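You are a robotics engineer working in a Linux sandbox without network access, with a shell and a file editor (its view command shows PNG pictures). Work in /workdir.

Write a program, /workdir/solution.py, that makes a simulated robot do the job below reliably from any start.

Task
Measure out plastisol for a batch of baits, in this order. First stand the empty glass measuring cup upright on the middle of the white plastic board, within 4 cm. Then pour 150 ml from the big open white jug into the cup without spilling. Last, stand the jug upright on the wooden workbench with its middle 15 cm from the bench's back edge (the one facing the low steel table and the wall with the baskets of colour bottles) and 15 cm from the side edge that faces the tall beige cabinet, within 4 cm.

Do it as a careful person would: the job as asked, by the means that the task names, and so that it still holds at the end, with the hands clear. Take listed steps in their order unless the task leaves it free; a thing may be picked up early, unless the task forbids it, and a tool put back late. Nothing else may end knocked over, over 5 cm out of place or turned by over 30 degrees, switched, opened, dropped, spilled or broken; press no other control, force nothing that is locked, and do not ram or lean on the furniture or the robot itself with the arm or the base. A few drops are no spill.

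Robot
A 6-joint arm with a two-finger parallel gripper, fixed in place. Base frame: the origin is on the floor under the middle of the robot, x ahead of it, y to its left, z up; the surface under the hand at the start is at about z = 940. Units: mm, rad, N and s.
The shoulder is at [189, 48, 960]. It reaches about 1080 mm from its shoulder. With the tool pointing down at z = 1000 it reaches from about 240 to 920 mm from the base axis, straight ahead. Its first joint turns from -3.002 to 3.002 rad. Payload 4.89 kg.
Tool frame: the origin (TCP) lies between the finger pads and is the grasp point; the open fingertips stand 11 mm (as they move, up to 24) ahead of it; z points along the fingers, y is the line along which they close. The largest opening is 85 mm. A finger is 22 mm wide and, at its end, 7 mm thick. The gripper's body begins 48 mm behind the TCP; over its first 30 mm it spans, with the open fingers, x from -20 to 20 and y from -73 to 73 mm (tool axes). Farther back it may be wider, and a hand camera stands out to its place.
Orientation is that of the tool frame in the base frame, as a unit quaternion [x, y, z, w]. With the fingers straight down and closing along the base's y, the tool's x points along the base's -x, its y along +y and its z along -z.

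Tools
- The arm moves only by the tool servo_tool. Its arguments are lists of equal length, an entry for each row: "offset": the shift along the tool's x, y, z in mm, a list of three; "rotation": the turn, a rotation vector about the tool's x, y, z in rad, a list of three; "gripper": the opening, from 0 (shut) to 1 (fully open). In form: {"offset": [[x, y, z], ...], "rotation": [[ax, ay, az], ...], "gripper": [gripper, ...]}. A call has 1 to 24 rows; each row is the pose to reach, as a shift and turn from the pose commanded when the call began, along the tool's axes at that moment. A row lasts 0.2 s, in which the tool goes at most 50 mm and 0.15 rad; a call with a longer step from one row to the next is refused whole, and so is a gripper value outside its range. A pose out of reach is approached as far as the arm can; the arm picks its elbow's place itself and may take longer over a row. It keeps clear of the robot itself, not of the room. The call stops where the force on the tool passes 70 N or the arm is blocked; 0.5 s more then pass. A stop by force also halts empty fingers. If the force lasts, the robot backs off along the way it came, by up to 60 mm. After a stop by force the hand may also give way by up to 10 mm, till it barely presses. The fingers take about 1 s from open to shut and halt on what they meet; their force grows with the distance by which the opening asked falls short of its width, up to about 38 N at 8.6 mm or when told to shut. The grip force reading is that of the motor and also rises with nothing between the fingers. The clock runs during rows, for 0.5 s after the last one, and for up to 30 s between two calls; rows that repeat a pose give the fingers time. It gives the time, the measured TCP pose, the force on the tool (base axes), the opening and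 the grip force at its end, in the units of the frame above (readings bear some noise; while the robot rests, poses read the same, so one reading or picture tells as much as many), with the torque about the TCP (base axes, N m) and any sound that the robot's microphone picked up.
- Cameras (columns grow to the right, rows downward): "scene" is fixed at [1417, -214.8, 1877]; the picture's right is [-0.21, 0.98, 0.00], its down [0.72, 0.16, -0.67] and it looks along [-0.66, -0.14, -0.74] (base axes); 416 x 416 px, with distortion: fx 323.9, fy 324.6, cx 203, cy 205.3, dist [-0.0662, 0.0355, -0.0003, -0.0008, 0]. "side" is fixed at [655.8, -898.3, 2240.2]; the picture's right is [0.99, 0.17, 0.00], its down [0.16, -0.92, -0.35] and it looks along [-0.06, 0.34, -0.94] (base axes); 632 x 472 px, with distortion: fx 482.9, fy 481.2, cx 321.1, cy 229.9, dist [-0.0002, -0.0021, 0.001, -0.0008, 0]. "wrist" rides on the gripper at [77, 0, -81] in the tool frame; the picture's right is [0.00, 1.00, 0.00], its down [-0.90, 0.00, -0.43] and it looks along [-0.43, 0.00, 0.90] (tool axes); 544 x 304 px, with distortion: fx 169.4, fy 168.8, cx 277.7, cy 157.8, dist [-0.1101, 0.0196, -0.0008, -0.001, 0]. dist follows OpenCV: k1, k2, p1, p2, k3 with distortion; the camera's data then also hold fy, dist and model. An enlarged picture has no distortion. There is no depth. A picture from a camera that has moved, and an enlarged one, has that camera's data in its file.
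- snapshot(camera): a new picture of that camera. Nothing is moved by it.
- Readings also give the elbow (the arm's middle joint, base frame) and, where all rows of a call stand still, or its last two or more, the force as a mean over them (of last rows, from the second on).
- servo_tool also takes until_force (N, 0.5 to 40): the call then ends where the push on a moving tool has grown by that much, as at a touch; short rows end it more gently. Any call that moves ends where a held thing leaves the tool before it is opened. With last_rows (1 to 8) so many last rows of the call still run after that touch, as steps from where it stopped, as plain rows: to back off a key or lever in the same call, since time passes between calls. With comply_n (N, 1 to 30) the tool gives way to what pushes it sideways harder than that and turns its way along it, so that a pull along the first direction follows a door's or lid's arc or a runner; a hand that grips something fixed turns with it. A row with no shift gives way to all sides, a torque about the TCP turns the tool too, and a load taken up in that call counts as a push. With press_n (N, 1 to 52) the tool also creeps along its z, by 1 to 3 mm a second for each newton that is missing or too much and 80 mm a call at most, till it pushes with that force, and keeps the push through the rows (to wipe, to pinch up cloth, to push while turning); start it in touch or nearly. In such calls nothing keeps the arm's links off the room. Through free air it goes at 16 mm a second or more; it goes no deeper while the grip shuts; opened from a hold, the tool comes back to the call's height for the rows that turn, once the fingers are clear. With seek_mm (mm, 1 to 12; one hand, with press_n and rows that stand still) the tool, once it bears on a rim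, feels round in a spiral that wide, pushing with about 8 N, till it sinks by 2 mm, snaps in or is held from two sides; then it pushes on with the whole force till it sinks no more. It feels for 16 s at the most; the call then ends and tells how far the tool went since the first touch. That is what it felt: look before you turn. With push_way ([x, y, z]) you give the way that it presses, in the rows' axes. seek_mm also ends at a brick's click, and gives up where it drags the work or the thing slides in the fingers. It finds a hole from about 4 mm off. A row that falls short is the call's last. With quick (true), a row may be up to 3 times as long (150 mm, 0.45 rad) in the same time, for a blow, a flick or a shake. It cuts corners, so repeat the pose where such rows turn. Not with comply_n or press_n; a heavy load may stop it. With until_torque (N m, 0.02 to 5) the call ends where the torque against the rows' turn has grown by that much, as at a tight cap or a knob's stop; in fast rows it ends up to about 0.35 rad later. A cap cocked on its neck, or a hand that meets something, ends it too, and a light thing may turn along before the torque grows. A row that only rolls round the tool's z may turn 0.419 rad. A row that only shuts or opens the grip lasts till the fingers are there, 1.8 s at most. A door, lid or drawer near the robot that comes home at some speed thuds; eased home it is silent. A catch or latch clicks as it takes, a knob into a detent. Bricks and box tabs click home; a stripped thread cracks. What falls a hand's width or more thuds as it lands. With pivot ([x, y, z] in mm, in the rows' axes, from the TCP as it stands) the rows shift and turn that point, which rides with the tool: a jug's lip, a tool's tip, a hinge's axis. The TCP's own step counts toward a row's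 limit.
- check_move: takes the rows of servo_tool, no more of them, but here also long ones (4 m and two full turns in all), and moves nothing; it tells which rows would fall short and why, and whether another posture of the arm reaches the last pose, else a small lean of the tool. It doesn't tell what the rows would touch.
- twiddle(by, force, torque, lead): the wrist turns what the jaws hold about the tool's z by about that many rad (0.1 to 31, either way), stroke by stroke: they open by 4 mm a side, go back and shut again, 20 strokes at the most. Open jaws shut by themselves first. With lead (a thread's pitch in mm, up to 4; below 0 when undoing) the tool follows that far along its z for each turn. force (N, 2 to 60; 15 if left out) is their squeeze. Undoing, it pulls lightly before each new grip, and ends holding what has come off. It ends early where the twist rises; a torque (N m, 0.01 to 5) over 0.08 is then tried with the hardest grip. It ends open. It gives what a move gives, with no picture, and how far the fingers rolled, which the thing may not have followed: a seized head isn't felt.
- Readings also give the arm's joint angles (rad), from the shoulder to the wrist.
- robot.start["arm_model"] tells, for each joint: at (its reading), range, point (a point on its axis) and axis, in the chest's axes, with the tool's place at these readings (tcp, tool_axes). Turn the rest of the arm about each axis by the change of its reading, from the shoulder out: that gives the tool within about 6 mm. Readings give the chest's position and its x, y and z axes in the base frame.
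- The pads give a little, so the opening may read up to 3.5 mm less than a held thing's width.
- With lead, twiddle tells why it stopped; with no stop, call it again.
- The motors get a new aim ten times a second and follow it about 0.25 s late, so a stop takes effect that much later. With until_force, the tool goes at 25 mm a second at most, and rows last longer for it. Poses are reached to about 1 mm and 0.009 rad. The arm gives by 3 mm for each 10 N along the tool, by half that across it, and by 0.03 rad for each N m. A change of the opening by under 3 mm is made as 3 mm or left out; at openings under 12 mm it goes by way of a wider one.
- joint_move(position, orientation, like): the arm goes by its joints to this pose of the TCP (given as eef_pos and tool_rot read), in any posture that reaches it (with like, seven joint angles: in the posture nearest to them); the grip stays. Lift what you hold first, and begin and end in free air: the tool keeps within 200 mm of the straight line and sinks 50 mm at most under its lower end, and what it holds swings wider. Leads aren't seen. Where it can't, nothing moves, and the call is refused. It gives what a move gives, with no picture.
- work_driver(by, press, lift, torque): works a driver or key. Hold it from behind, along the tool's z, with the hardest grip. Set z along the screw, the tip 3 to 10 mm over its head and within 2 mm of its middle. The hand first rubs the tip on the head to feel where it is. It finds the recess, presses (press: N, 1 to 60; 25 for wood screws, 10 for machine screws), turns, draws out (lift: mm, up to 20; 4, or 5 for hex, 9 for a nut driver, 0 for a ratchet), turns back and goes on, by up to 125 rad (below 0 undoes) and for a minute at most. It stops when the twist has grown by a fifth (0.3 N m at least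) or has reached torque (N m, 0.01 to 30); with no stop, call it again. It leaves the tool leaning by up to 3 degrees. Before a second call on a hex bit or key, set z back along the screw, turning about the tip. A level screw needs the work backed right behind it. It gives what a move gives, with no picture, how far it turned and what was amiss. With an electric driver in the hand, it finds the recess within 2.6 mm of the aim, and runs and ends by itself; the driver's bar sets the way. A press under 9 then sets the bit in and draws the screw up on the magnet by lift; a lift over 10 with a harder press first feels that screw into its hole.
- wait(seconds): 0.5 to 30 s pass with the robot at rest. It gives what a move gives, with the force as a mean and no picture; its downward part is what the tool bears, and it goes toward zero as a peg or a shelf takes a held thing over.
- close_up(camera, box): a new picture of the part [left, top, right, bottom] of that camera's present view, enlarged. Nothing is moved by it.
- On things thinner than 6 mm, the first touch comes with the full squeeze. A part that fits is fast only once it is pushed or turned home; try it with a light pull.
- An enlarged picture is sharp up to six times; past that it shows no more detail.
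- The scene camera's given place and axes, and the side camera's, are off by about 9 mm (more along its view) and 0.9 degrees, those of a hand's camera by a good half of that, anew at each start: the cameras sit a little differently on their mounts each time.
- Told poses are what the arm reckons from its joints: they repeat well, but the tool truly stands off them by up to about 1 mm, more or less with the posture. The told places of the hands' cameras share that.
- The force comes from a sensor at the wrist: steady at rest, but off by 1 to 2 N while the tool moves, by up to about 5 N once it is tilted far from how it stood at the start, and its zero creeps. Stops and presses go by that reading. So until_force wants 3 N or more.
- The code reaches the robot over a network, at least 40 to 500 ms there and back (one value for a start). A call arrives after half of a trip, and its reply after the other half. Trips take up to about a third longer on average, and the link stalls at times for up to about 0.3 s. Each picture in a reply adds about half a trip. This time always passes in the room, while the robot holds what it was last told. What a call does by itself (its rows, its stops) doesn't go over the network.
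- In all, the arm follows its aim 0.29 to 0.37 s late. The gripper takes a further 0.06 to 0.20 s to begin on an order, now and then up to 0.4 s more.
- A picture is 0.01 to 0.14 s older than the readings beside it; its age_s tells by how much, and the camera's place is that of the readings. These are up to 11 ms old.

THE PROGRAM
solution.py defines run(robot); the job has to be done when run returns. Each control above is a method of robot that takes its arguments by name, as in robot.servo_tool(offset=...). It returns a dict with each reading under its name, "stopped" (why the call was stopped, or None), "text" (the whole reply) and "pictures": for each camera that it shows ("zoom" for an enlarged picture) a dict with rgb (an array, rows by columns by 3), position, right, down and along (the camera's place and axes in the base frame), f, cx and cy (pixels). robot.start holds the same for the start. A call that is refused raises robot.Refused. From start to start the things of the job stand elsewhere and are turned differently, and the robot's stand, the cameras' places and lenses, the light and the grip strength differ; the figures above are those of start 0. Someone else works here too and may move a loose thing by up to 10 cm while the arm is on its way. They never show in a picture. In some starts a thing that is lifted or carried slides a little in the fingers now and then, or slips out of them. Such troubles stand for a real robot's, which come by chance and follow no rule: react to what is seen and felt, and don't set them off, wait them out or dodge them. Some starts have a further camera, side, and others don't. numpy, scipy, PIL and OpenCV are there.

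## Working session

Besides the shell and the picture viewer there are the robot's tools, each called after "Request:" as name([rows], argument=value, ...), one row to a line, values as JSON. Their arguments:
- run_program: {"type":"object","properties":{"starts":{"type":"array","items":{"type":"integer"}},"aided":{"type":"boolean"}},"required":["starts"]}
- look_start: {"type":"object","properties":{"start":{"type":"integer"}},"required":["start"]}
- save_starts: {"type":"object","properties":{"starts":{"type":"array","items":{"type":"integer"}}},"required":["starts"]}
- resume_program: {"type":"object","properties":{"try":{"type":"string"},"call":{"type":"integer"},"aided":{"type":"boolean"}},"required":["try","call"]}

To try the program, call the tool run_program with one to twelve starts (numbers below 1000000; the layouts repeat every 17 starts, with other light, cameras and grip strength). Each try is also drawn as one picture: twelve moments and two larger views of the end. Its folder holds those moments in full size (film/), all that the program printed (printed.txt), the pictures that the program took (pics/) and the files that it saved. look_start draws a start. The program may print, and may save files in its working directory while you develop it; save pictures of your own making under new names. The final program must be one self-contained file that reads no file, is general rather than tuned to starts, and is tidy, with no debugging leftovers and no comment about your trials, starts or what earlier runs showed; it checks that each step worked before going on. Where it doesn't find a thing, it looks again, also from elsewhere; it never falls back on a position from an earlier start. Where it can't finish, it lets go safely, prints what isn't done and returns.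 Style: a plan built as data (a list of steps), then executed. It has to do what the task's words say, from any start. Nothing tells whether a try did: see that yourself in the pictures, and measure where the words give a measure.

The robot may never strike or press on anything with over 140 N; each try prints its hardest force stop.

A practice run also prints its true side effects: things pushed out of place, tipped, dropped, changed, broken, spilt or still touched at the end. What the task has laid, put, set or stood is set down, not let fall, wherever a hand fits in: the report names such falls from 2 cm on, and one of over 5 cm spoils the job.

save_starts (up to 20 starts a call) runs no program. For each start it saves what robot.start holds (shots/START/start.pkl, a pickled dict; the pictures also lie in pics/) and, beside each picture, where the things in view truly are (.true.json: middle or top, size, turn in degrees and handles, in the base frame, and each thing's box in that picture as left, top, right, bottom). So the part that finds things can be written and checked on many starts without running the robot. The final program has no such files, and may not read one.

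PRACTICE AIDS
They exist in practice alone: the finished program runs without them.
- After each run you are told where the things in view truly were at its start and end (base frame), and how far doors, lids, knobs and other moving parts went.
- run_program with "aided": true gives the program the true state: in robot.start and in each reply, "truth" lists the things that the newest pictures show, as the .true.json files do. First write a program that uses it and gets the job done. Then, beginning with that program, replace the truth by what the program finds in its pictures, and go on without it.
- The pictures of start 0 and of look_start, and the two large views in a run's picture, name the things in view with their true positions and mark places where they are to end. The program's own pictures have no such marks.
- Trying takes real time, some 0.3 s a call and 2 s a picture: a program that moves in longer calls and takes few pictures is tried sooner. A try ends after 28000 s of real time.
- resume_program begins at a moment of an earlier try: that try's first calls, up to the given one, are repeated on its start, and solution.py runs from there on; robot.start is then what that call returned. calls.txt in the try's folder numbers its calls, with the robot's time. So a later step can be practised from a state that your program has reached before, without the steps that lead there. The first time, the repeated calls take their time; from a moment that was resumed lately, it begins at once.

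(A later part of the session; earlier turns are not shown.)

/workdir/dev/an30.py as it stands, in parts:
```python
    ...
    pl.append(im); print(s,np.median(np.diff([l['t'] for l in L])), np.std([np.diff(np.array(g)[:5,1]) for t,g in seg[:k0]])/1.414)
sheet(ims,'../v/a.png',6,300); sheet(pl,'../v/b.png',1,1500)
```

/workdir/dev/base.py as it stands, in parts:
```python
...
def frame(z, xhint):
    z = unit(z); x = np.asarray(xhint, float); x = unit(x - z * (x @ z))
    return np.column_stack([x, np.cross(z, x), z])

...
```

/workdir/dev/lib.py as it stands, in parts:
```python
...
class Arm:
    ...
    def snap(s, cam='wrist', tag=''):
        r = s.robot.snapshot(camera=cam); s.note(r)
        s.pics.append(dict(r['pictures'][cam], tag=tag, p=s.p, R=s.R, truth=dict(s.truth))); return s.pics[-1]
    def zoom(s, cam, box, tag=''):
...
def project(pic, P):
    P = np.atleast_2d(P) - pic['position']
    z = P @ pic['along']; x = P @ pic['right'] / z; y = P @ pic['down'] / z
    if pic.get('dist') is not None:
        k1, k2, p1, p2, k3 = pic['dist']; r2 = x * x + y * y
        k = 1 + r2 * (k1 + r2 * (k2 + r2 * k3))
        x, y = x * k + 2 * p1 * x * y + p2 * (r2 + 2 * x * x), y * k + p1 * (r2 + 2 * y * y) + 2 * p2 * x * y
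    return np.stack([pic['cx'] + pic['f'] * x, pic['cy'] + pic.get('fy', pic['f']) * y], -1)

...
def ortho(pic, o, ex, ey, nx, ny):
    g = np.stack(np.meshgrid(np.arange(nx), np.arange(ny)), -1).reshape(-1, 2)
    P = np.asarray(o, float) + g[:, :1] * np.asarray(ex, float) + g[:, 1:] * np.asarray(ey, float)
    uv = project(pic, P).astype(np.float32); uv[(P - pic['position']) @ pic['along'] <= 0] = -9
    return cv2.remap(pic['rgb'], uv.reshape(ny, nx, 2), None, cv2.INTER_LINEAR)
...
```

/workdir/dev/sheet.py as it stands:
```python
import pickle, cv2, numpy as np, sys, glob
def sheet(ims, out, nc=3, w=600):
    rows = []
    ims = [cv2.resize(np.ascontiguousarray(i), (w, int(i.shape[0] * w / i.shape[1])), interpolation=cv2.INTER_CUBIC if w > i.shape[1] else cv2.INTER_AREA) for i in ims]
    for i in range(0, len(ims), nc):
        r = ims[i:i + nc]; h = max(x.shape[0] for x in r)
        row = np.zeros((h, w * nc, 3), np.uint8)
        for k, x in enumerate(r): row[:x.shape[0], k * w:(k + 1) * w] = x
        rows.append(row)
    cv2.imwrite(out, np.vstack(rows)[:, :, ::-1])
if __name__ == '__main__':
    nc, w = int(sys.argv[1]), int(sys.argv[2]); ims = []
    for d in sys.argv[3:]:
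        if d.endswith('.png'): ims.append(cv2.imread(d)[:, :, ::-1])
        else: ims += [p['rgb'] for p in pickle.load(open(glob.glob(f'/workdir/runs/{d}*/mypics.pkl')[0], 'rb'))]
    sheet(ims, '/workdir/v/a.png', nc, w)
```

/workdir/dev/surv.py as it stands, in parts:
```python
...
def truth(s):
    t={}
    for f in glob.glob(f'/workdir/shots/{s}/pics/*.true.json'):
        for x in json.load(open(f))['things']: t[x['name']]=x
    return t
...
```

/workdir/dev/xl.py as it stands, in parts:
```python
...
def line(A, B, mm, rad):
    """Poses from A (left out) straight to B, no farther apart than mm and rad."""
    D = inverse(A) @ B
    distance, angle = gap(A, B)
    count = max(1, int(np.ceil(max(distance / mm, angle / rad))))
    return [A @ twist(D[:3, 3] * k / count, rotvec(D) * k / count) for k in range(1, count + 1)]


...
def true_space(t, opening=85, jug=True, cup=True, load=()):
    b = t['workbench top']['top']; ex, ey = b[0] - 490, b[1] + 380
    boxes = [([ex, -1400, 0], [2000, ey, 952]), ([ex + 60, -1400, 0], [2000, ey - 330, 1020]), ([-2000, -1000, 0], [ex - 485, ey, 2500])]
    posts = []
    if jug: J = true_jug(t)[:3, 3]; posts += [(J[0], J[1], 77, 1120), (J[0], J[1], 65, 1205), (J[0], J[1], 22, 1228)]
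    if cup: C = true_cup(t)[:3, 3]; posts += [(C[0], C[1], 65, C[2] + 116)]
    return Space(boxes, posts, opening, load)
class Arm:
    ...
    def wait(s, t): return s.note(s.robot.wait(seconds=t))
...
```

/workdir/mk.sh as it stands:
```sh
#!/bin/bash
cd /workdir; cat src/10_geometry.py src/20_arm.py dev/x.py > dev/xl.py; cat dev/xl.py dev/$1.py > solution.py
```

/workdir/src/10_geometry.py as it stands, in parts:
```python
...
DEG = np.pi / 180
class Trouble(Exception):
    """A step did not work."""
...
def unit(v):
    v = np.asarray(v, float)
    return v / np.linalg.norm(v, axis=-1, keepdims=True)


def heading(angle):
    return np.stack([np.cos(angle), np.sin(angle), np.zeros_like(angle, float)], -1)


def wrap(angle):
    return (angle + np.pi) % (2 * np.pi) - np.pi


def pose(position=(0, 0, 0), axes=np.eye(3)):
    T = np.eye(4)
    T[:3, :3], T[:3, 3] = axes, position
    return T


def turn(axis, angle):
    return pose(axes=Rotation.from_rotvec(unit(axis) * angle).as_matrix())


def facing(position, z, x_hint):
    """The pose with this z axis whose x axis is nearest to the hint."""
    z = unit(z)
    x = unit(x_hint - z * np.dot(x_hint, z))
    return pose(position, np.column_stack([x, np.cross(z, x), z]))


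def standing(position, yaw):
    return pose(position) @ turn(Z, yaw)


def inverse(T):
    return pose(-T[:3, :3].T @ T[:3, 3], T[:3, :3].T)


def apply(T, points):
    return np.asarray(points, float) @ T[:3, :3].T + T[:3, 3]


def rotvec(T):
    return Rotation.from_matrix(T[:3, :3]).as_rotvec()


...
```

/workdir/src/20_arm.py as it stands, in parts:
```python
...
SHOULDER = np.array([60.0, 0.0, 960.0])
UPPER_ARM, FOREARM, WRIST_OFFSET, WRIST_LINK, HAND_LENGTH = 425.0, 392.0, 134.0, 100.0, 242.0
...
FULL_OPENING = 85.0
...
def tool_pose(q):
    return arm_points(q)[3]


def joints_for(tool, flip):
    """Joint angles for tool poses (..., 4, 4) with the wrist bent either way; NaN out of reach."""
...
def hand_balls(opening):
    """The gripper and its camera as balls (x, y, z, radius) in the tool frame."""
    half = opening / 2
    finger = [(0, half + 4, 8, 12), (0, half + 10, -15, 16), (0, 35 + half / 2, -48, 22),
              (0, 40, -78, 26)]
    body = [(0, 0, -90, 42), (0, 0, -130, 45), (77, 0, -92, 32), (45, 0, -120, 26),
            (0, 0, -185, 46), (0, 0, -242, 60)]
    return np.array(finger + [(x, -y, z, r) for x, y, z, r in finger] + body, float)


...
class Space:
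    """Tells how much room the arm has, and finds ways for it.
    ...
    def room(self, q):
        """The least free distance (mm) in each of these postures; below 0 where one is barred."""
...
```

View /workdir/v/a.png

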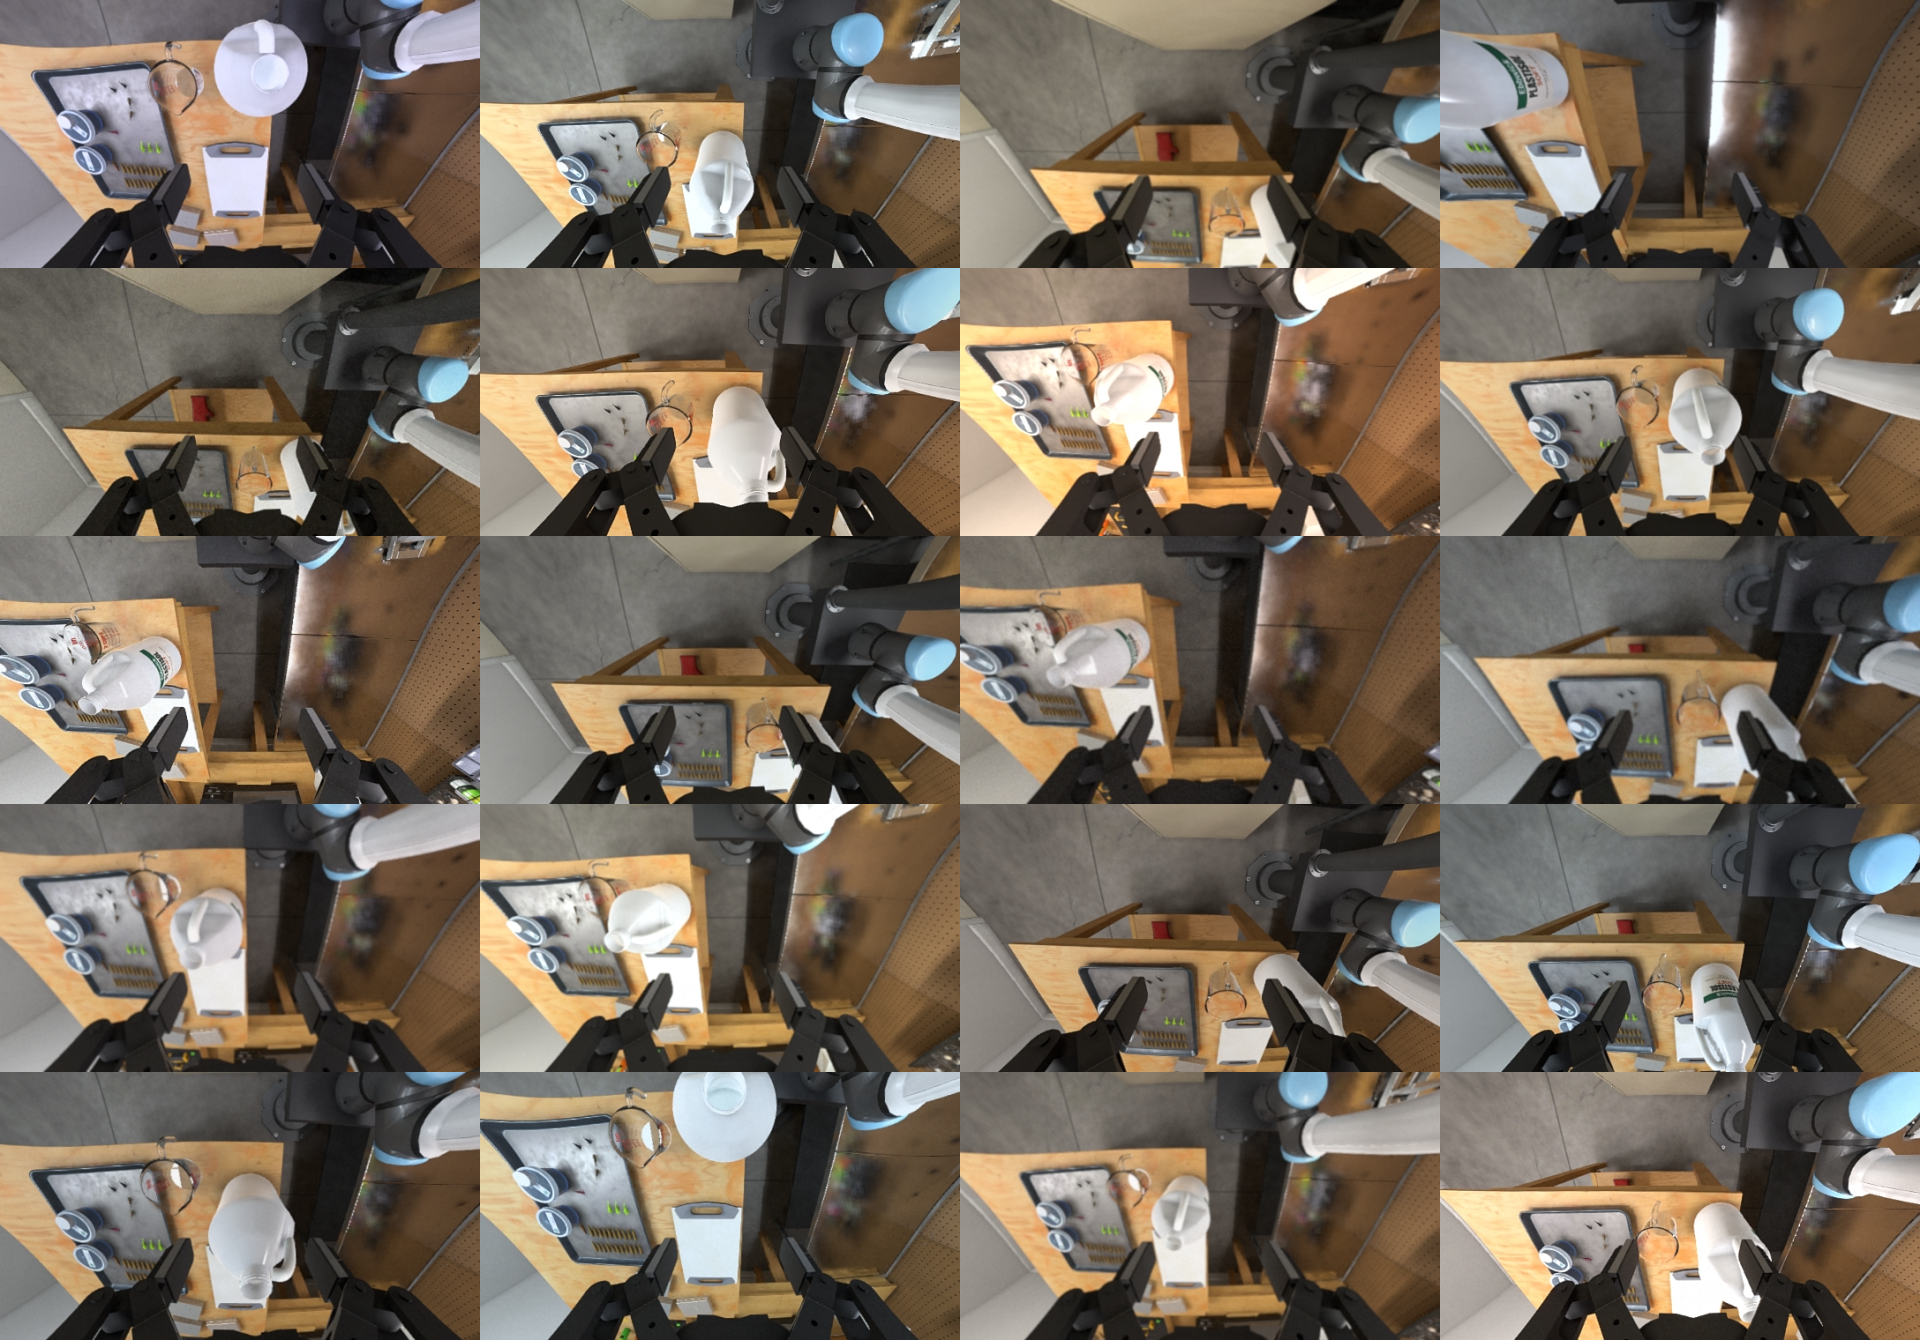

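```bash
cd /workdir/dev; python - <<'E'
import pickle,cv2,numpy as np
from lib import ortho
from surv import truth
from sheet import sheet
ims=[]
for s in (0,3,7,12):
    S=pickle.load(open(f'../shots/{s}/start.pkl','rb')); t=truth(s); b=t['workbench top']['top']; ex,ey=b[0]-490,b[1]+380
    im=ortho(S['pictures']['side'],[ex-200,ey+500,940],[2,0,0],[0,-2,0],750,650).copy()
    for x in range(0,750,100): cv2.line(im,(x,0),(x,650),(0,255,0)); cv2.putText(im,str(x*2-200),(x,12),0,.45,(255,255,0))
    for y in range(50,650,100): cv2.line(im,(0,y),(750,y),(0,255,0)); cv2.putText(im,str(500-y*2),(0,y),0,.45,(255,255,0))
    ims.append(im); print(S['pictures']['side']['position'])
sheet(ims,'../v/a.png',2,700)
print({k:(v if k!='rgb' else v.shape) for k,v in S['pictures']['wrist'].items()})
p=pickle.load(open('../runs/037_start1/mypics.pkl','rb'))[0]; print({k:(v if k!='rgb' else v.shape) for k,v in p.items() if k not in('T','truth')})
print([ (k,v.get('centre'),v.get('size')) for k,v in t.items() if 'grub' not in k], ex, ey)
E
```

```text
[ 655.8 -898.3 2240.2]
[ 788.7 -160.2 2258.1]
[ 772.7 -427.9 2262.4]
[ 321.8 -319.8 2190.7]
{'position': array([ 246.5, -213.8, 1418.8]), 'right': array([-3.e-04,  1.e+00, -1.e-04]), 'down': array([9.031e-01, 3.000e-04, 4.296e-01]), 'along': array([ 0.4296, -0.    , -0.9031]), 'f': 169.4, 'cx': 277.7, 'cy': 157.8, 'fy': 168.8, 'dist': array([-0.1101,  0.0196, -0.0008, -0.001 ,  0.    ]), 'model': 'radial', 'age_s': 0.014, 'rgb': (304, 544, 3)}
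{'position': array([ 1.8000e+00, -9.6760e+02,  1.9187e+03]), 'right': array([ 0.8087, -0.5883,  0.    ]), 'down': array([-0.4955, -0.6811, -0.5391]), 'along': array([ 0.3172,  0.436 , -0.8422]), 'f': 2674.2, 'cx': -289.3, 'cy': 805.1, 'age_s': 0.027, 'rgb': (416, 416, 3), 'tag': '', 'cam': 'scene'}
[('measuring cup', [270.0, -450.0, 998.0], [154.0, 111.0, 116.0]), ('white board', None, [260.0, 190.0]), ('plastisol jug', [369.0, -292.0, 1084.0], [153.0, 149.0, 288.0]), ('workbench top', None, [940.0, 700.0])] 180.0 -200.0
```

View /workdir/v/a.png

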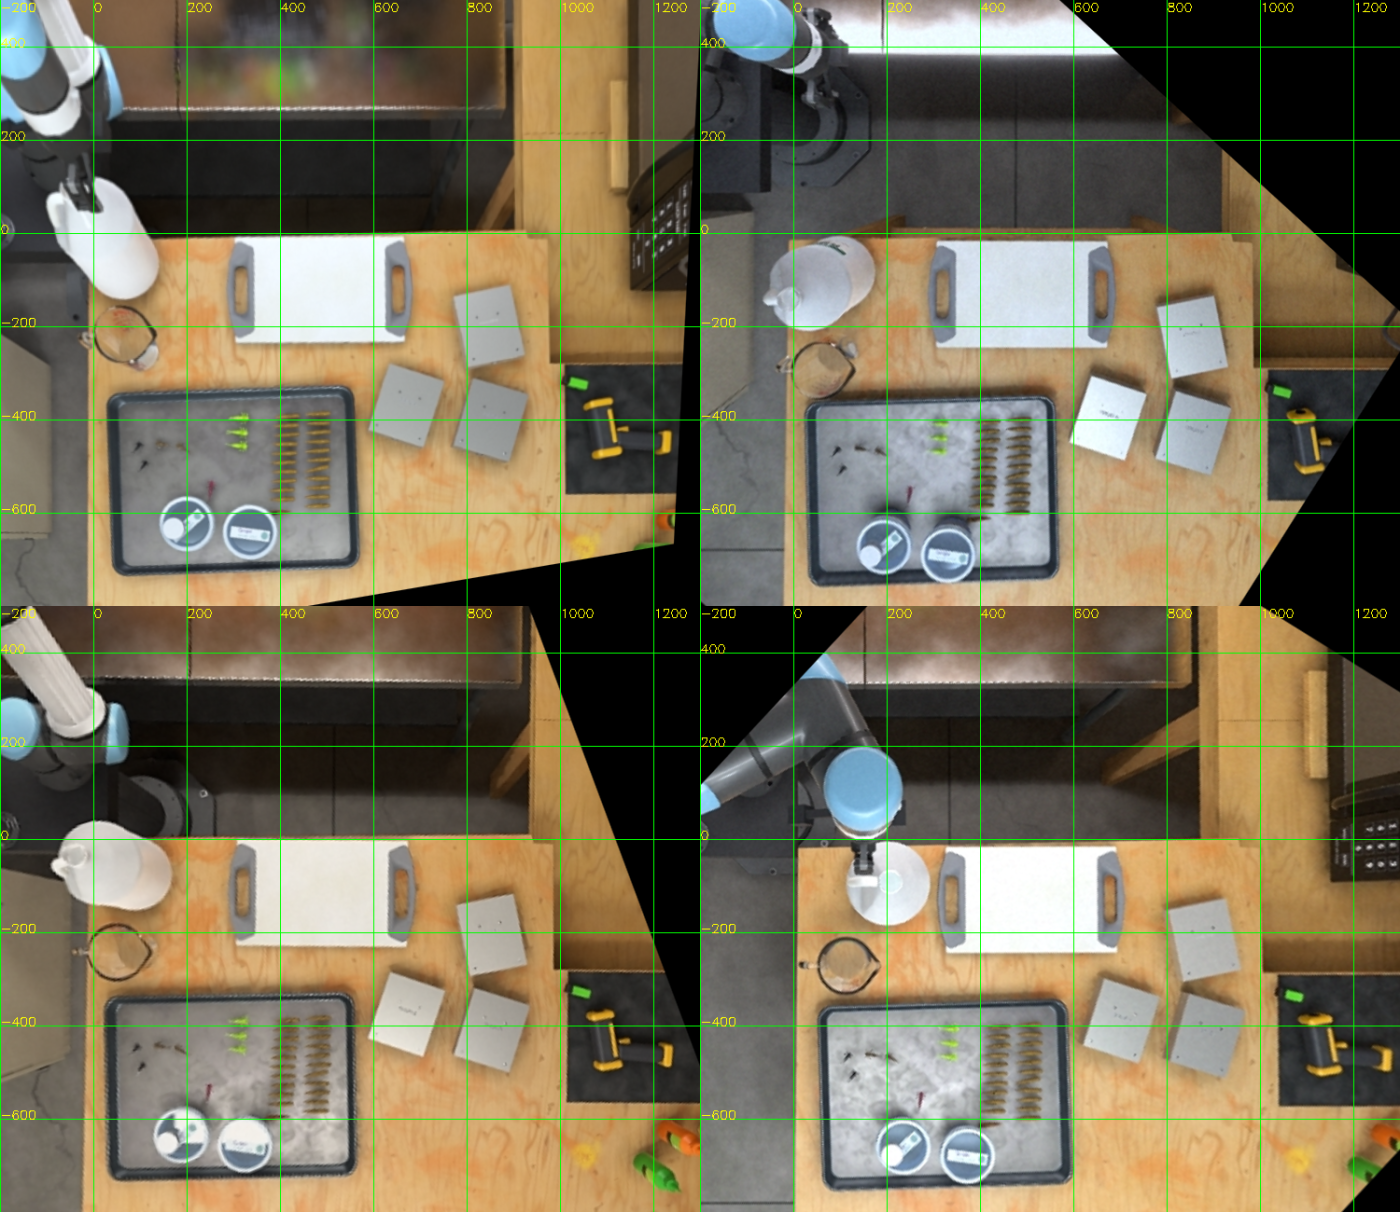

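```bash
cd /workdir; cp src/20_arm.py dev/old_arm.py; python - <<'E'
s=open('src/20_arm.py').read()
s=s.replace("""    body = [(0, 0, -90, 42), (0, 0, -130, 45), (77, 0, -92, 32), (45, 0, -120, 26),
            (0, 0, -185, 46), (0, 0, -242, 60)]""","""    body = [(0, 0, -90, 42), (0, 0, -130, 45), (77, 0, -92, 32), (45, 0, -120, 26),
            (-40, 0, -103, 26), (0, 0, -185, 46), (0, 0, -242, 60)]""")
s=s.rstrip('\n')+'''

    def allows(self, poses, flip, margin=5.0):
        """Whether the arm can run through these tool poses."""
        q = joints_for(np.array(poses), flip)
        return bool((self.room(q) >= margin).all() and (np.abs(np.diff(q, axis=0)) < 0.6).all())

    def route(self, start, goal, flip, rise=0.0, margin=15.0, detours=150):
        """Tool poses for a short carry, turning about the vertical and at most rise higher."""
        slack = np.minimum(self.room(joints_for(np.array([start, goal]), flip)) - 2, margin)
        if slack.min() < -15:
            return None
        spin = wrap(np.arctan2(goal[1, 1], goal[0, 1]) - np.arctan2(start[1, 1], start[0, 1]))
        rest = rotvec(inverse(start) @ turn(Z, -spin) @ goal)
        ends = np.array([np.r_[start[:3, 3], 0], np.r_[goal[:3, 3], 1]])
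        rng = np.random.default_rng(0)
        options = []
        for k in range(detours + 1):
            vias = ends[0] + (ends[1] - ends[0]) * np.sort(rng.uniform(0, 1, (2, 1)), 0)
            vias[:, :2] += rng.normal(0, 15 + 100 * k / 150, (2, 2))
            vias[:, 2] += rng.uniform(0, rise)
            vias[:, 3] = np.sort(rng.uniform(-0.3, 1.3, 2).clip(0, 1))
            nodes = np.vstack([ends[0], vias, ends[1]]) if k else ends
            legs = np.diff(nodes, axis=0)
            lengths = np.linalg.norm(legs[:, :3], axis=1)
            for angle in (spin, spin - 2 * np.pi * np.sign(spin)):
                rows = np.maximum(lengths / 25, legs[:, 3] * np.hypot(angle, np.linalg.norm(rest)) / 0.09)
                options.append((lengths.sum() + 40 * abs(angle), angle, nodes, rows))
        for _, angle, nodes, rows in sorted(options, key=lambda option: option[0]):
            path = np.vstack([np.linspace(a, b, int(n) + 2)[1:]
                              for a, b, n in zip(nodes, nodes[1:], rows)])
            poses = np.tile(np.eye(4), (len(path), 1, 1))
            poses[:, :3, 3] = path[:, :3]
            poses[:, :3, :3] = (Rotation.from_rotvec(path[:, 3:] * angle * Z).as_matrix()
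                                @ start[:3, :3] @ Rotation.from_rotvec(path[:, 3:] * rest).as_matrix())
            count = np.arange(len(path))
            needed = np.minimum(np.minimum(slack[0] + count, slack[1] + count[::-1]), margin)
            if self.allows(poses, flip, needed):
                return list(poses)
        return None


'''
open('src/20_arm.py','w').write(s)
E
cat > src/30_hand.py <<'E'
class Hand:
    """The robot's controls, in terms of tool poses in the base frame."""

    def __init__(self, robot):
        self.robot, self.readings = robot, robot.start
        self.gripper = min(1.0, self.opening / FULL_OPENING)

    @property
    def tool(self):
        return pose(self.readings["eef_pos"], Rotation.from_quat(self.readings["tool_rot"]).as_matrix())

    @property
    def joints(self):
        return np.delete(self.readings["joint angles"], 2)

    @property
    def opening(self):
        return self.readings["opening"]

    @property
    def time(self):
        return self.readings["time"]

    def follow(self, poses, touch=None):
        """Runs through the poses. With touch (N) it ends at a touch and tells whether it did."""
        options = {"until_force": touch} if touch else {}
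        for first in range(0, len(poses), 24):
            rows = [inverse(self.tool) @ P for P in poses[first:first + 24]]
            self.readings = self.robot.servo_tool(offset=[row[:3, 3].tolist() for row in rows],
                                                  rotation=[rotvec(row).tolist() for row in rows],
                                                  gripper=[self.gripper] * len(rows), **options)
            stop = self.readings["stopped"]
            if stop and touch and "force" in stop:
                return True
            if stop or "out of reach" in self.readings["text"]:
                raise Trouble(stop or "a pose was out of reach")
        return False

    def move(self, goal, mm=25, rad=0.08, touch=None):
        return self.follow(line(self.tool, goal, mm, rad), touch)

    def grip(self, opening):
        self.gripper = opening / FULL_OPENING
        self.follow([self.tool] * 2)

    def weigh(self, seconds=0.5):
        """The downward force on the resting tool."""
        self.readings = self.robot.wait(seconds=seconds)
        return -self.readings["mean force"][2]

    def travel(self, goal, space):
        """Goes to a tool pose by joint moves, round whatever is in the way."""
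        target = joints_for(goal, 1)
        way = space.way(self.joints, target) if space.room(target)[0] > -10 else None
        if way is None:
            raise Trouble("the arm finds no free way")
        for posture in way:
            legs = 1 + int(np.abs(posture - self.joints).max() / 0.9)
            for q in np.linspace(self.joints, posture, legs + 1)[1:]:
                T = tool_pose(q)
                self.readings = self.robot.joint_move(
                    position=T[:3, 3].tolist(),
                    orientation=Rotation.from_matrix(T[:3, :3]).as_quat().tolist(),
                    like=np.insert(q, 2, 0).tolist())
                if self.readings["stopped"]:
                    raise Trouble(self.readings["stopped"])


E
cat > src/35_things.py <<'E'
# ---------------------------------------------------------------- the things
# A thing's frame lies in the middle of its foot, with z up and its handle towards -x.

CUP_HEIGHT, CUP_RIM, CUP_FLOOR = 116.0, 52.0, 7.0
JUG_HEIGHT, JUG_RADIUS, JUG_NECK = 288.0, 74.5, 19.0
JUG_PROFILE = np.array([(0, 66), (8, 74.5), (175, 74.5), (200, 71), (221, 58), (250, 31),
                        (262, 19), (288, 19)])
BOARD_THICKNESS = 11.0


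def ring(radius, height, count):
    return radius * heading(np.linspace(-np.pi, np.pi, count, endpoint=False)) + height * Z


CUP_BALLS = np.array([(0, 0, 58, 60), (3, 0, 100, 62), (-72, 0, 55, 20), (-70, 0, 90, 22)], float)
JUG_BALLS = np.vstack([np.c_[ring(55, 20, 12), [22] * 12],
                       [(0, 0, z, 78) for z in (78, 115, 150, 178)], (-15, 0, 245, 45)])
JUG_SKIN = np.vstack([ring(np.interp(z, *JUG_PROFILE.T), z, 24) for z in np.linspace(176, 288, 15)])
HAND_SKIN = np.vstack([ring(40, z, 24) for z in range(-100, -230, -10)]
                      + [(-55, y, z) for y in (-17, 17) for z in (-84, -122)])


def load_of(balls, hold):
    """A held thing's balls in the tool frame. A hold is the tool's pose in the thing's frame."""
    return np.c_[apply(inverse(hold), balls[:, :3]), balls[:, 3]]


def back(distance):
    return pose(-distance * Z)


def raised(T, height):
    return pose(height * Z) @ T


def about(point, axis, angle):
    return pose(point) @ turn(axis, angle) @ pose(-np.asarray(point, float))


def rim_hold(side, camera):
    """One finger deep inside the cup and one outside, near the handle."""
    out = heading(side * 133 * DEG)
    down = unit(-Z - 0.09 * out)
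    return facing(47 * out + CUP_HEIGHT * Z + 40 * down, down, camera * np.cross(out, Z))


def handle_hold(lean, radius=61.0):
    """Fingers from above along the jug's handle; tilted, the jug's neck bears on the knuckles."""
    down = -np.sin(lean) * X - np.cos(lean) * Z
    return facing(-radius * X + 209 * Z - 24 * down, down, -X)


RIM_HOLDS = [rim_hold(side, camera) for side in (-1, 1) for camera in (1, -1)]
NECK_HOLDS = [facing(JUG_HEIGHT * Z, -Z, camera * X) for camera in (1, -1)]
HANDLE_HOLD, HANDLE_ENTRY = handle_hold(16 * DEG), handle_hold(10 * DEG, 62.0)
HANGING_HOLD = about([-60, 0, 218], Y, -25 * DEG) @ HANDLE_HOLD


def rocked(jug, angle):
    """The jug tipped forward on the edge of its foot."""
    return jug @ about([66, 0, 8], Y, angle)


def swinging(place, tilts):
    """Tool poses that tilt the jug about a fixed TCP, so that only the wrist's bend goes through 0."""
    away = np.asarray(place) - SHOULDER
    poses = []
    for tilt in tilts:
        axes = (turn(Y, tilt) @ HANDLE_HOLD)[:3, :3]
        aside = (WRIST_OFFSET - HAND_LENGTH * axes[0, 2]) / np.hypot(away[0], away[1])
        base = np.arctan2(away[1], away[0]) - np.arcsin(min(aside, 1))
        poses.append(standing(place, base - np.pi / 2) @ pose(axes=axes))
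    return poses


def pouring(cup, azimuth, tilt, roll, hold):
    """The tool pose that has the jug's lip over the cup, as low as the hand and the jug allow."""
    lip = apply(cup, CUP_HEIGHT * Z) - 11 * heading(azimuth)
    jug = standing(lip, azimuth) @ turn(Y, tilt) @ pose([1 - JUG_NECK, 0, -JUG_HEIGHT]) @ turn(Z, roll)
    x, y, z = apply(inverse(cup), np.vstack([apply(jug, JUG_SKIN), apply(jug @ hold, HAND_SKIN)])).T
    beside = np.minimum(np.hypot(x, y) - 60, np.hypot(x - np.clip(x, -80, 55), y) - 14)
    return raised(jug, np.max(CUP_HEIGHT + 9 - z - np.maximum(beside, 0))) @ hold


E
cat > dev/t1.py <<'E'
exec(''.join(open('/workdir/src/'+f).read() for f in ('10_geometry.py','20_arm.py','30_hand.py','35_things.py')))
sp=Space([([150,-1400,0],[2000,-150,1240])],[],85)
for T in [facing([280,-430,1370],-Z,-X),facing([400,-380,1370],-Z,Y),facing([540,-330,1370],[0.45,0,-1],X)]:
    q=joints_for(T,1); print(q.round(2),sp.room(q))
for ex,ey in ((180,-200),(180,-250),(230,-200),(230,-250),(230,-300),(280,-250),(280,-300)):
    sp=Space([([ex,-1400,0],[2000,ey,965])],[],17)
    cup=standing([ex+500,ey-122,951],0)
    for roll in (-18,18):
        print(ex,ey,roll,[az for az in range(60,280,10) if sp.allows([raised(pouring(cup@turn(Z,(az+90)*DEG),az*DEG,90*DEG,0,HANDLE_HOLD),60)],-1,10) and sp.allows([pouring(cup@turn(Z,(az+90)*DEG),az*DEG,t*DEG,roll*DEG,HANDLE_HOLD) for t in range(94,125,3)],-1,10)])
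for t in (90,96,100,104,108,112,118,124): print(t,(apply(pouring(cup,90*DEG,t*DEG,18*DEG,HANDLE_HOLD)@inverse(HANDLE_HOLD)@turn(Z,-18*DEG),[18,0,288])[2]-1067).round(1),end='; ')
E
python dev/t1.py
```

```text
[-1.38  0.11  0.84  0.95  1.57 -1.38] [36.83226965]
[-1.11  0.18  0.75  0.93  1.57  0.46] [76.39604834]
[-0.98  0.1   0.98  1.33  1.22  2.2 ] [66.42874714]
180 -200 -18 [110, 120, 130, 140, 150, 160, 170, 180, 190, 200, 210, 220, 230]
180 -200 18 [100, 110, 120, 130, 140, 150, 160, 170, 180, 190, 200, 210]
180 -250 -18 [110, 120, 130, 140, 150, 160, 170, 180, 190, 200, 210, 220]
180 -250 18 [100, 110, 120, 130, 140, 150, 160, 170, 180, 190, 200, 210]
230 -200 -18 [110, 120, 130, 140, 150, 160, 170, 180, 190, 200, 210, 220, 230]
230 -200 18 [100, 110, 120, 130, 140, 150, 160, 170, 180, 190, 200, 210, 220]
230 -250 -18 [110, 120, 130, 140, 150, 160, 170, 180, 190, 200, 210, 220, 230]
230 -250 18 [100, 110, 120, 130, 140, 150, 160, 170, 180, 190, 200, 210]
230 -300 -18 [110, 120, 130, 140, 150, 160, 170, 180, 190, 200, 210, 220]
230 -300 18 [100, 110, 120, 130, 140, 150, 160, 170, 180, 190, 200, 210]
280 -250 -18 [110, 120, 130, 140, 150, 160, 170, 180, 190, 200, 210, 220, 230]
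280 -250 18 [100, 110, 120, 130, 140, 150, 160, 170, 180, 190, 200, 210, 220]
280 -300 -18 [110, 120, 130, 140, 150, 160, 170, 180, 190, 200, 210, 220, 230]
280 -300 18 [100, 110, 120, 130, 140, 150, 160, 170, 180, 190, 200, 210]
90 31.6; 96 31.5; 100 34.5; 104 37.4; 108 40.4; 112 45.8; 118 58.4; 124 77.6; 
```

```bash
cd /workdir; ls -la src; tail -50 src/20_arm.py | head -20
```

```text
total 32
drwxr-xr-x 2 agent agent 4096 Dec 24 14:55 .
drwxr-xr-x 9 agent agent 4096 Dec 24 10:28 ..
-rw-r--r-- 1 agent agent 2024 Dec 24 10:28 10_geometry.py
-rw-r--r-- 1 agent agent 9977 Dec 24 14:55 20_arm.py
-rw-r--r-- 1 agent agent 2802 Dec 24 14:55 30_hand.py
-rw-r--r-- 1 agent agent 3508 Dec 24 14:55 35_things.py
                    joined.append(branch)
            if len(joined) == 2:
                path, short = joined[0] + [via] + joined[1][::-1], []
                while len(path) > 1:
                    far = next((k for k in range(len(path) - 1, 1, -1) if clear(path[0], path[k])), 1)
                    path = path[far:]
                    short.append(path[0])
                return short
        return None

    def allows(self, poses, flip, margin=5.0):
        """Whether the arm can run through these tool poses."""
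        q = joints_for(np.array(poses), flip)
        return bool((self.room(q) >= margin).all() and (np.abs(np.diff(q, axis=0)) < 0.6).all())

    def route(self, start, goal, flip, rise=0.0, margin=15.0, detours=150):
        """Tool poses for a short carry, turning about the vertical and at most rise higher."""
        slack = np.minimum(self.room(joints_for(np.array([start, goal]), flip)) - 2, margin)
        if slack.min() < -15:
            return None
```

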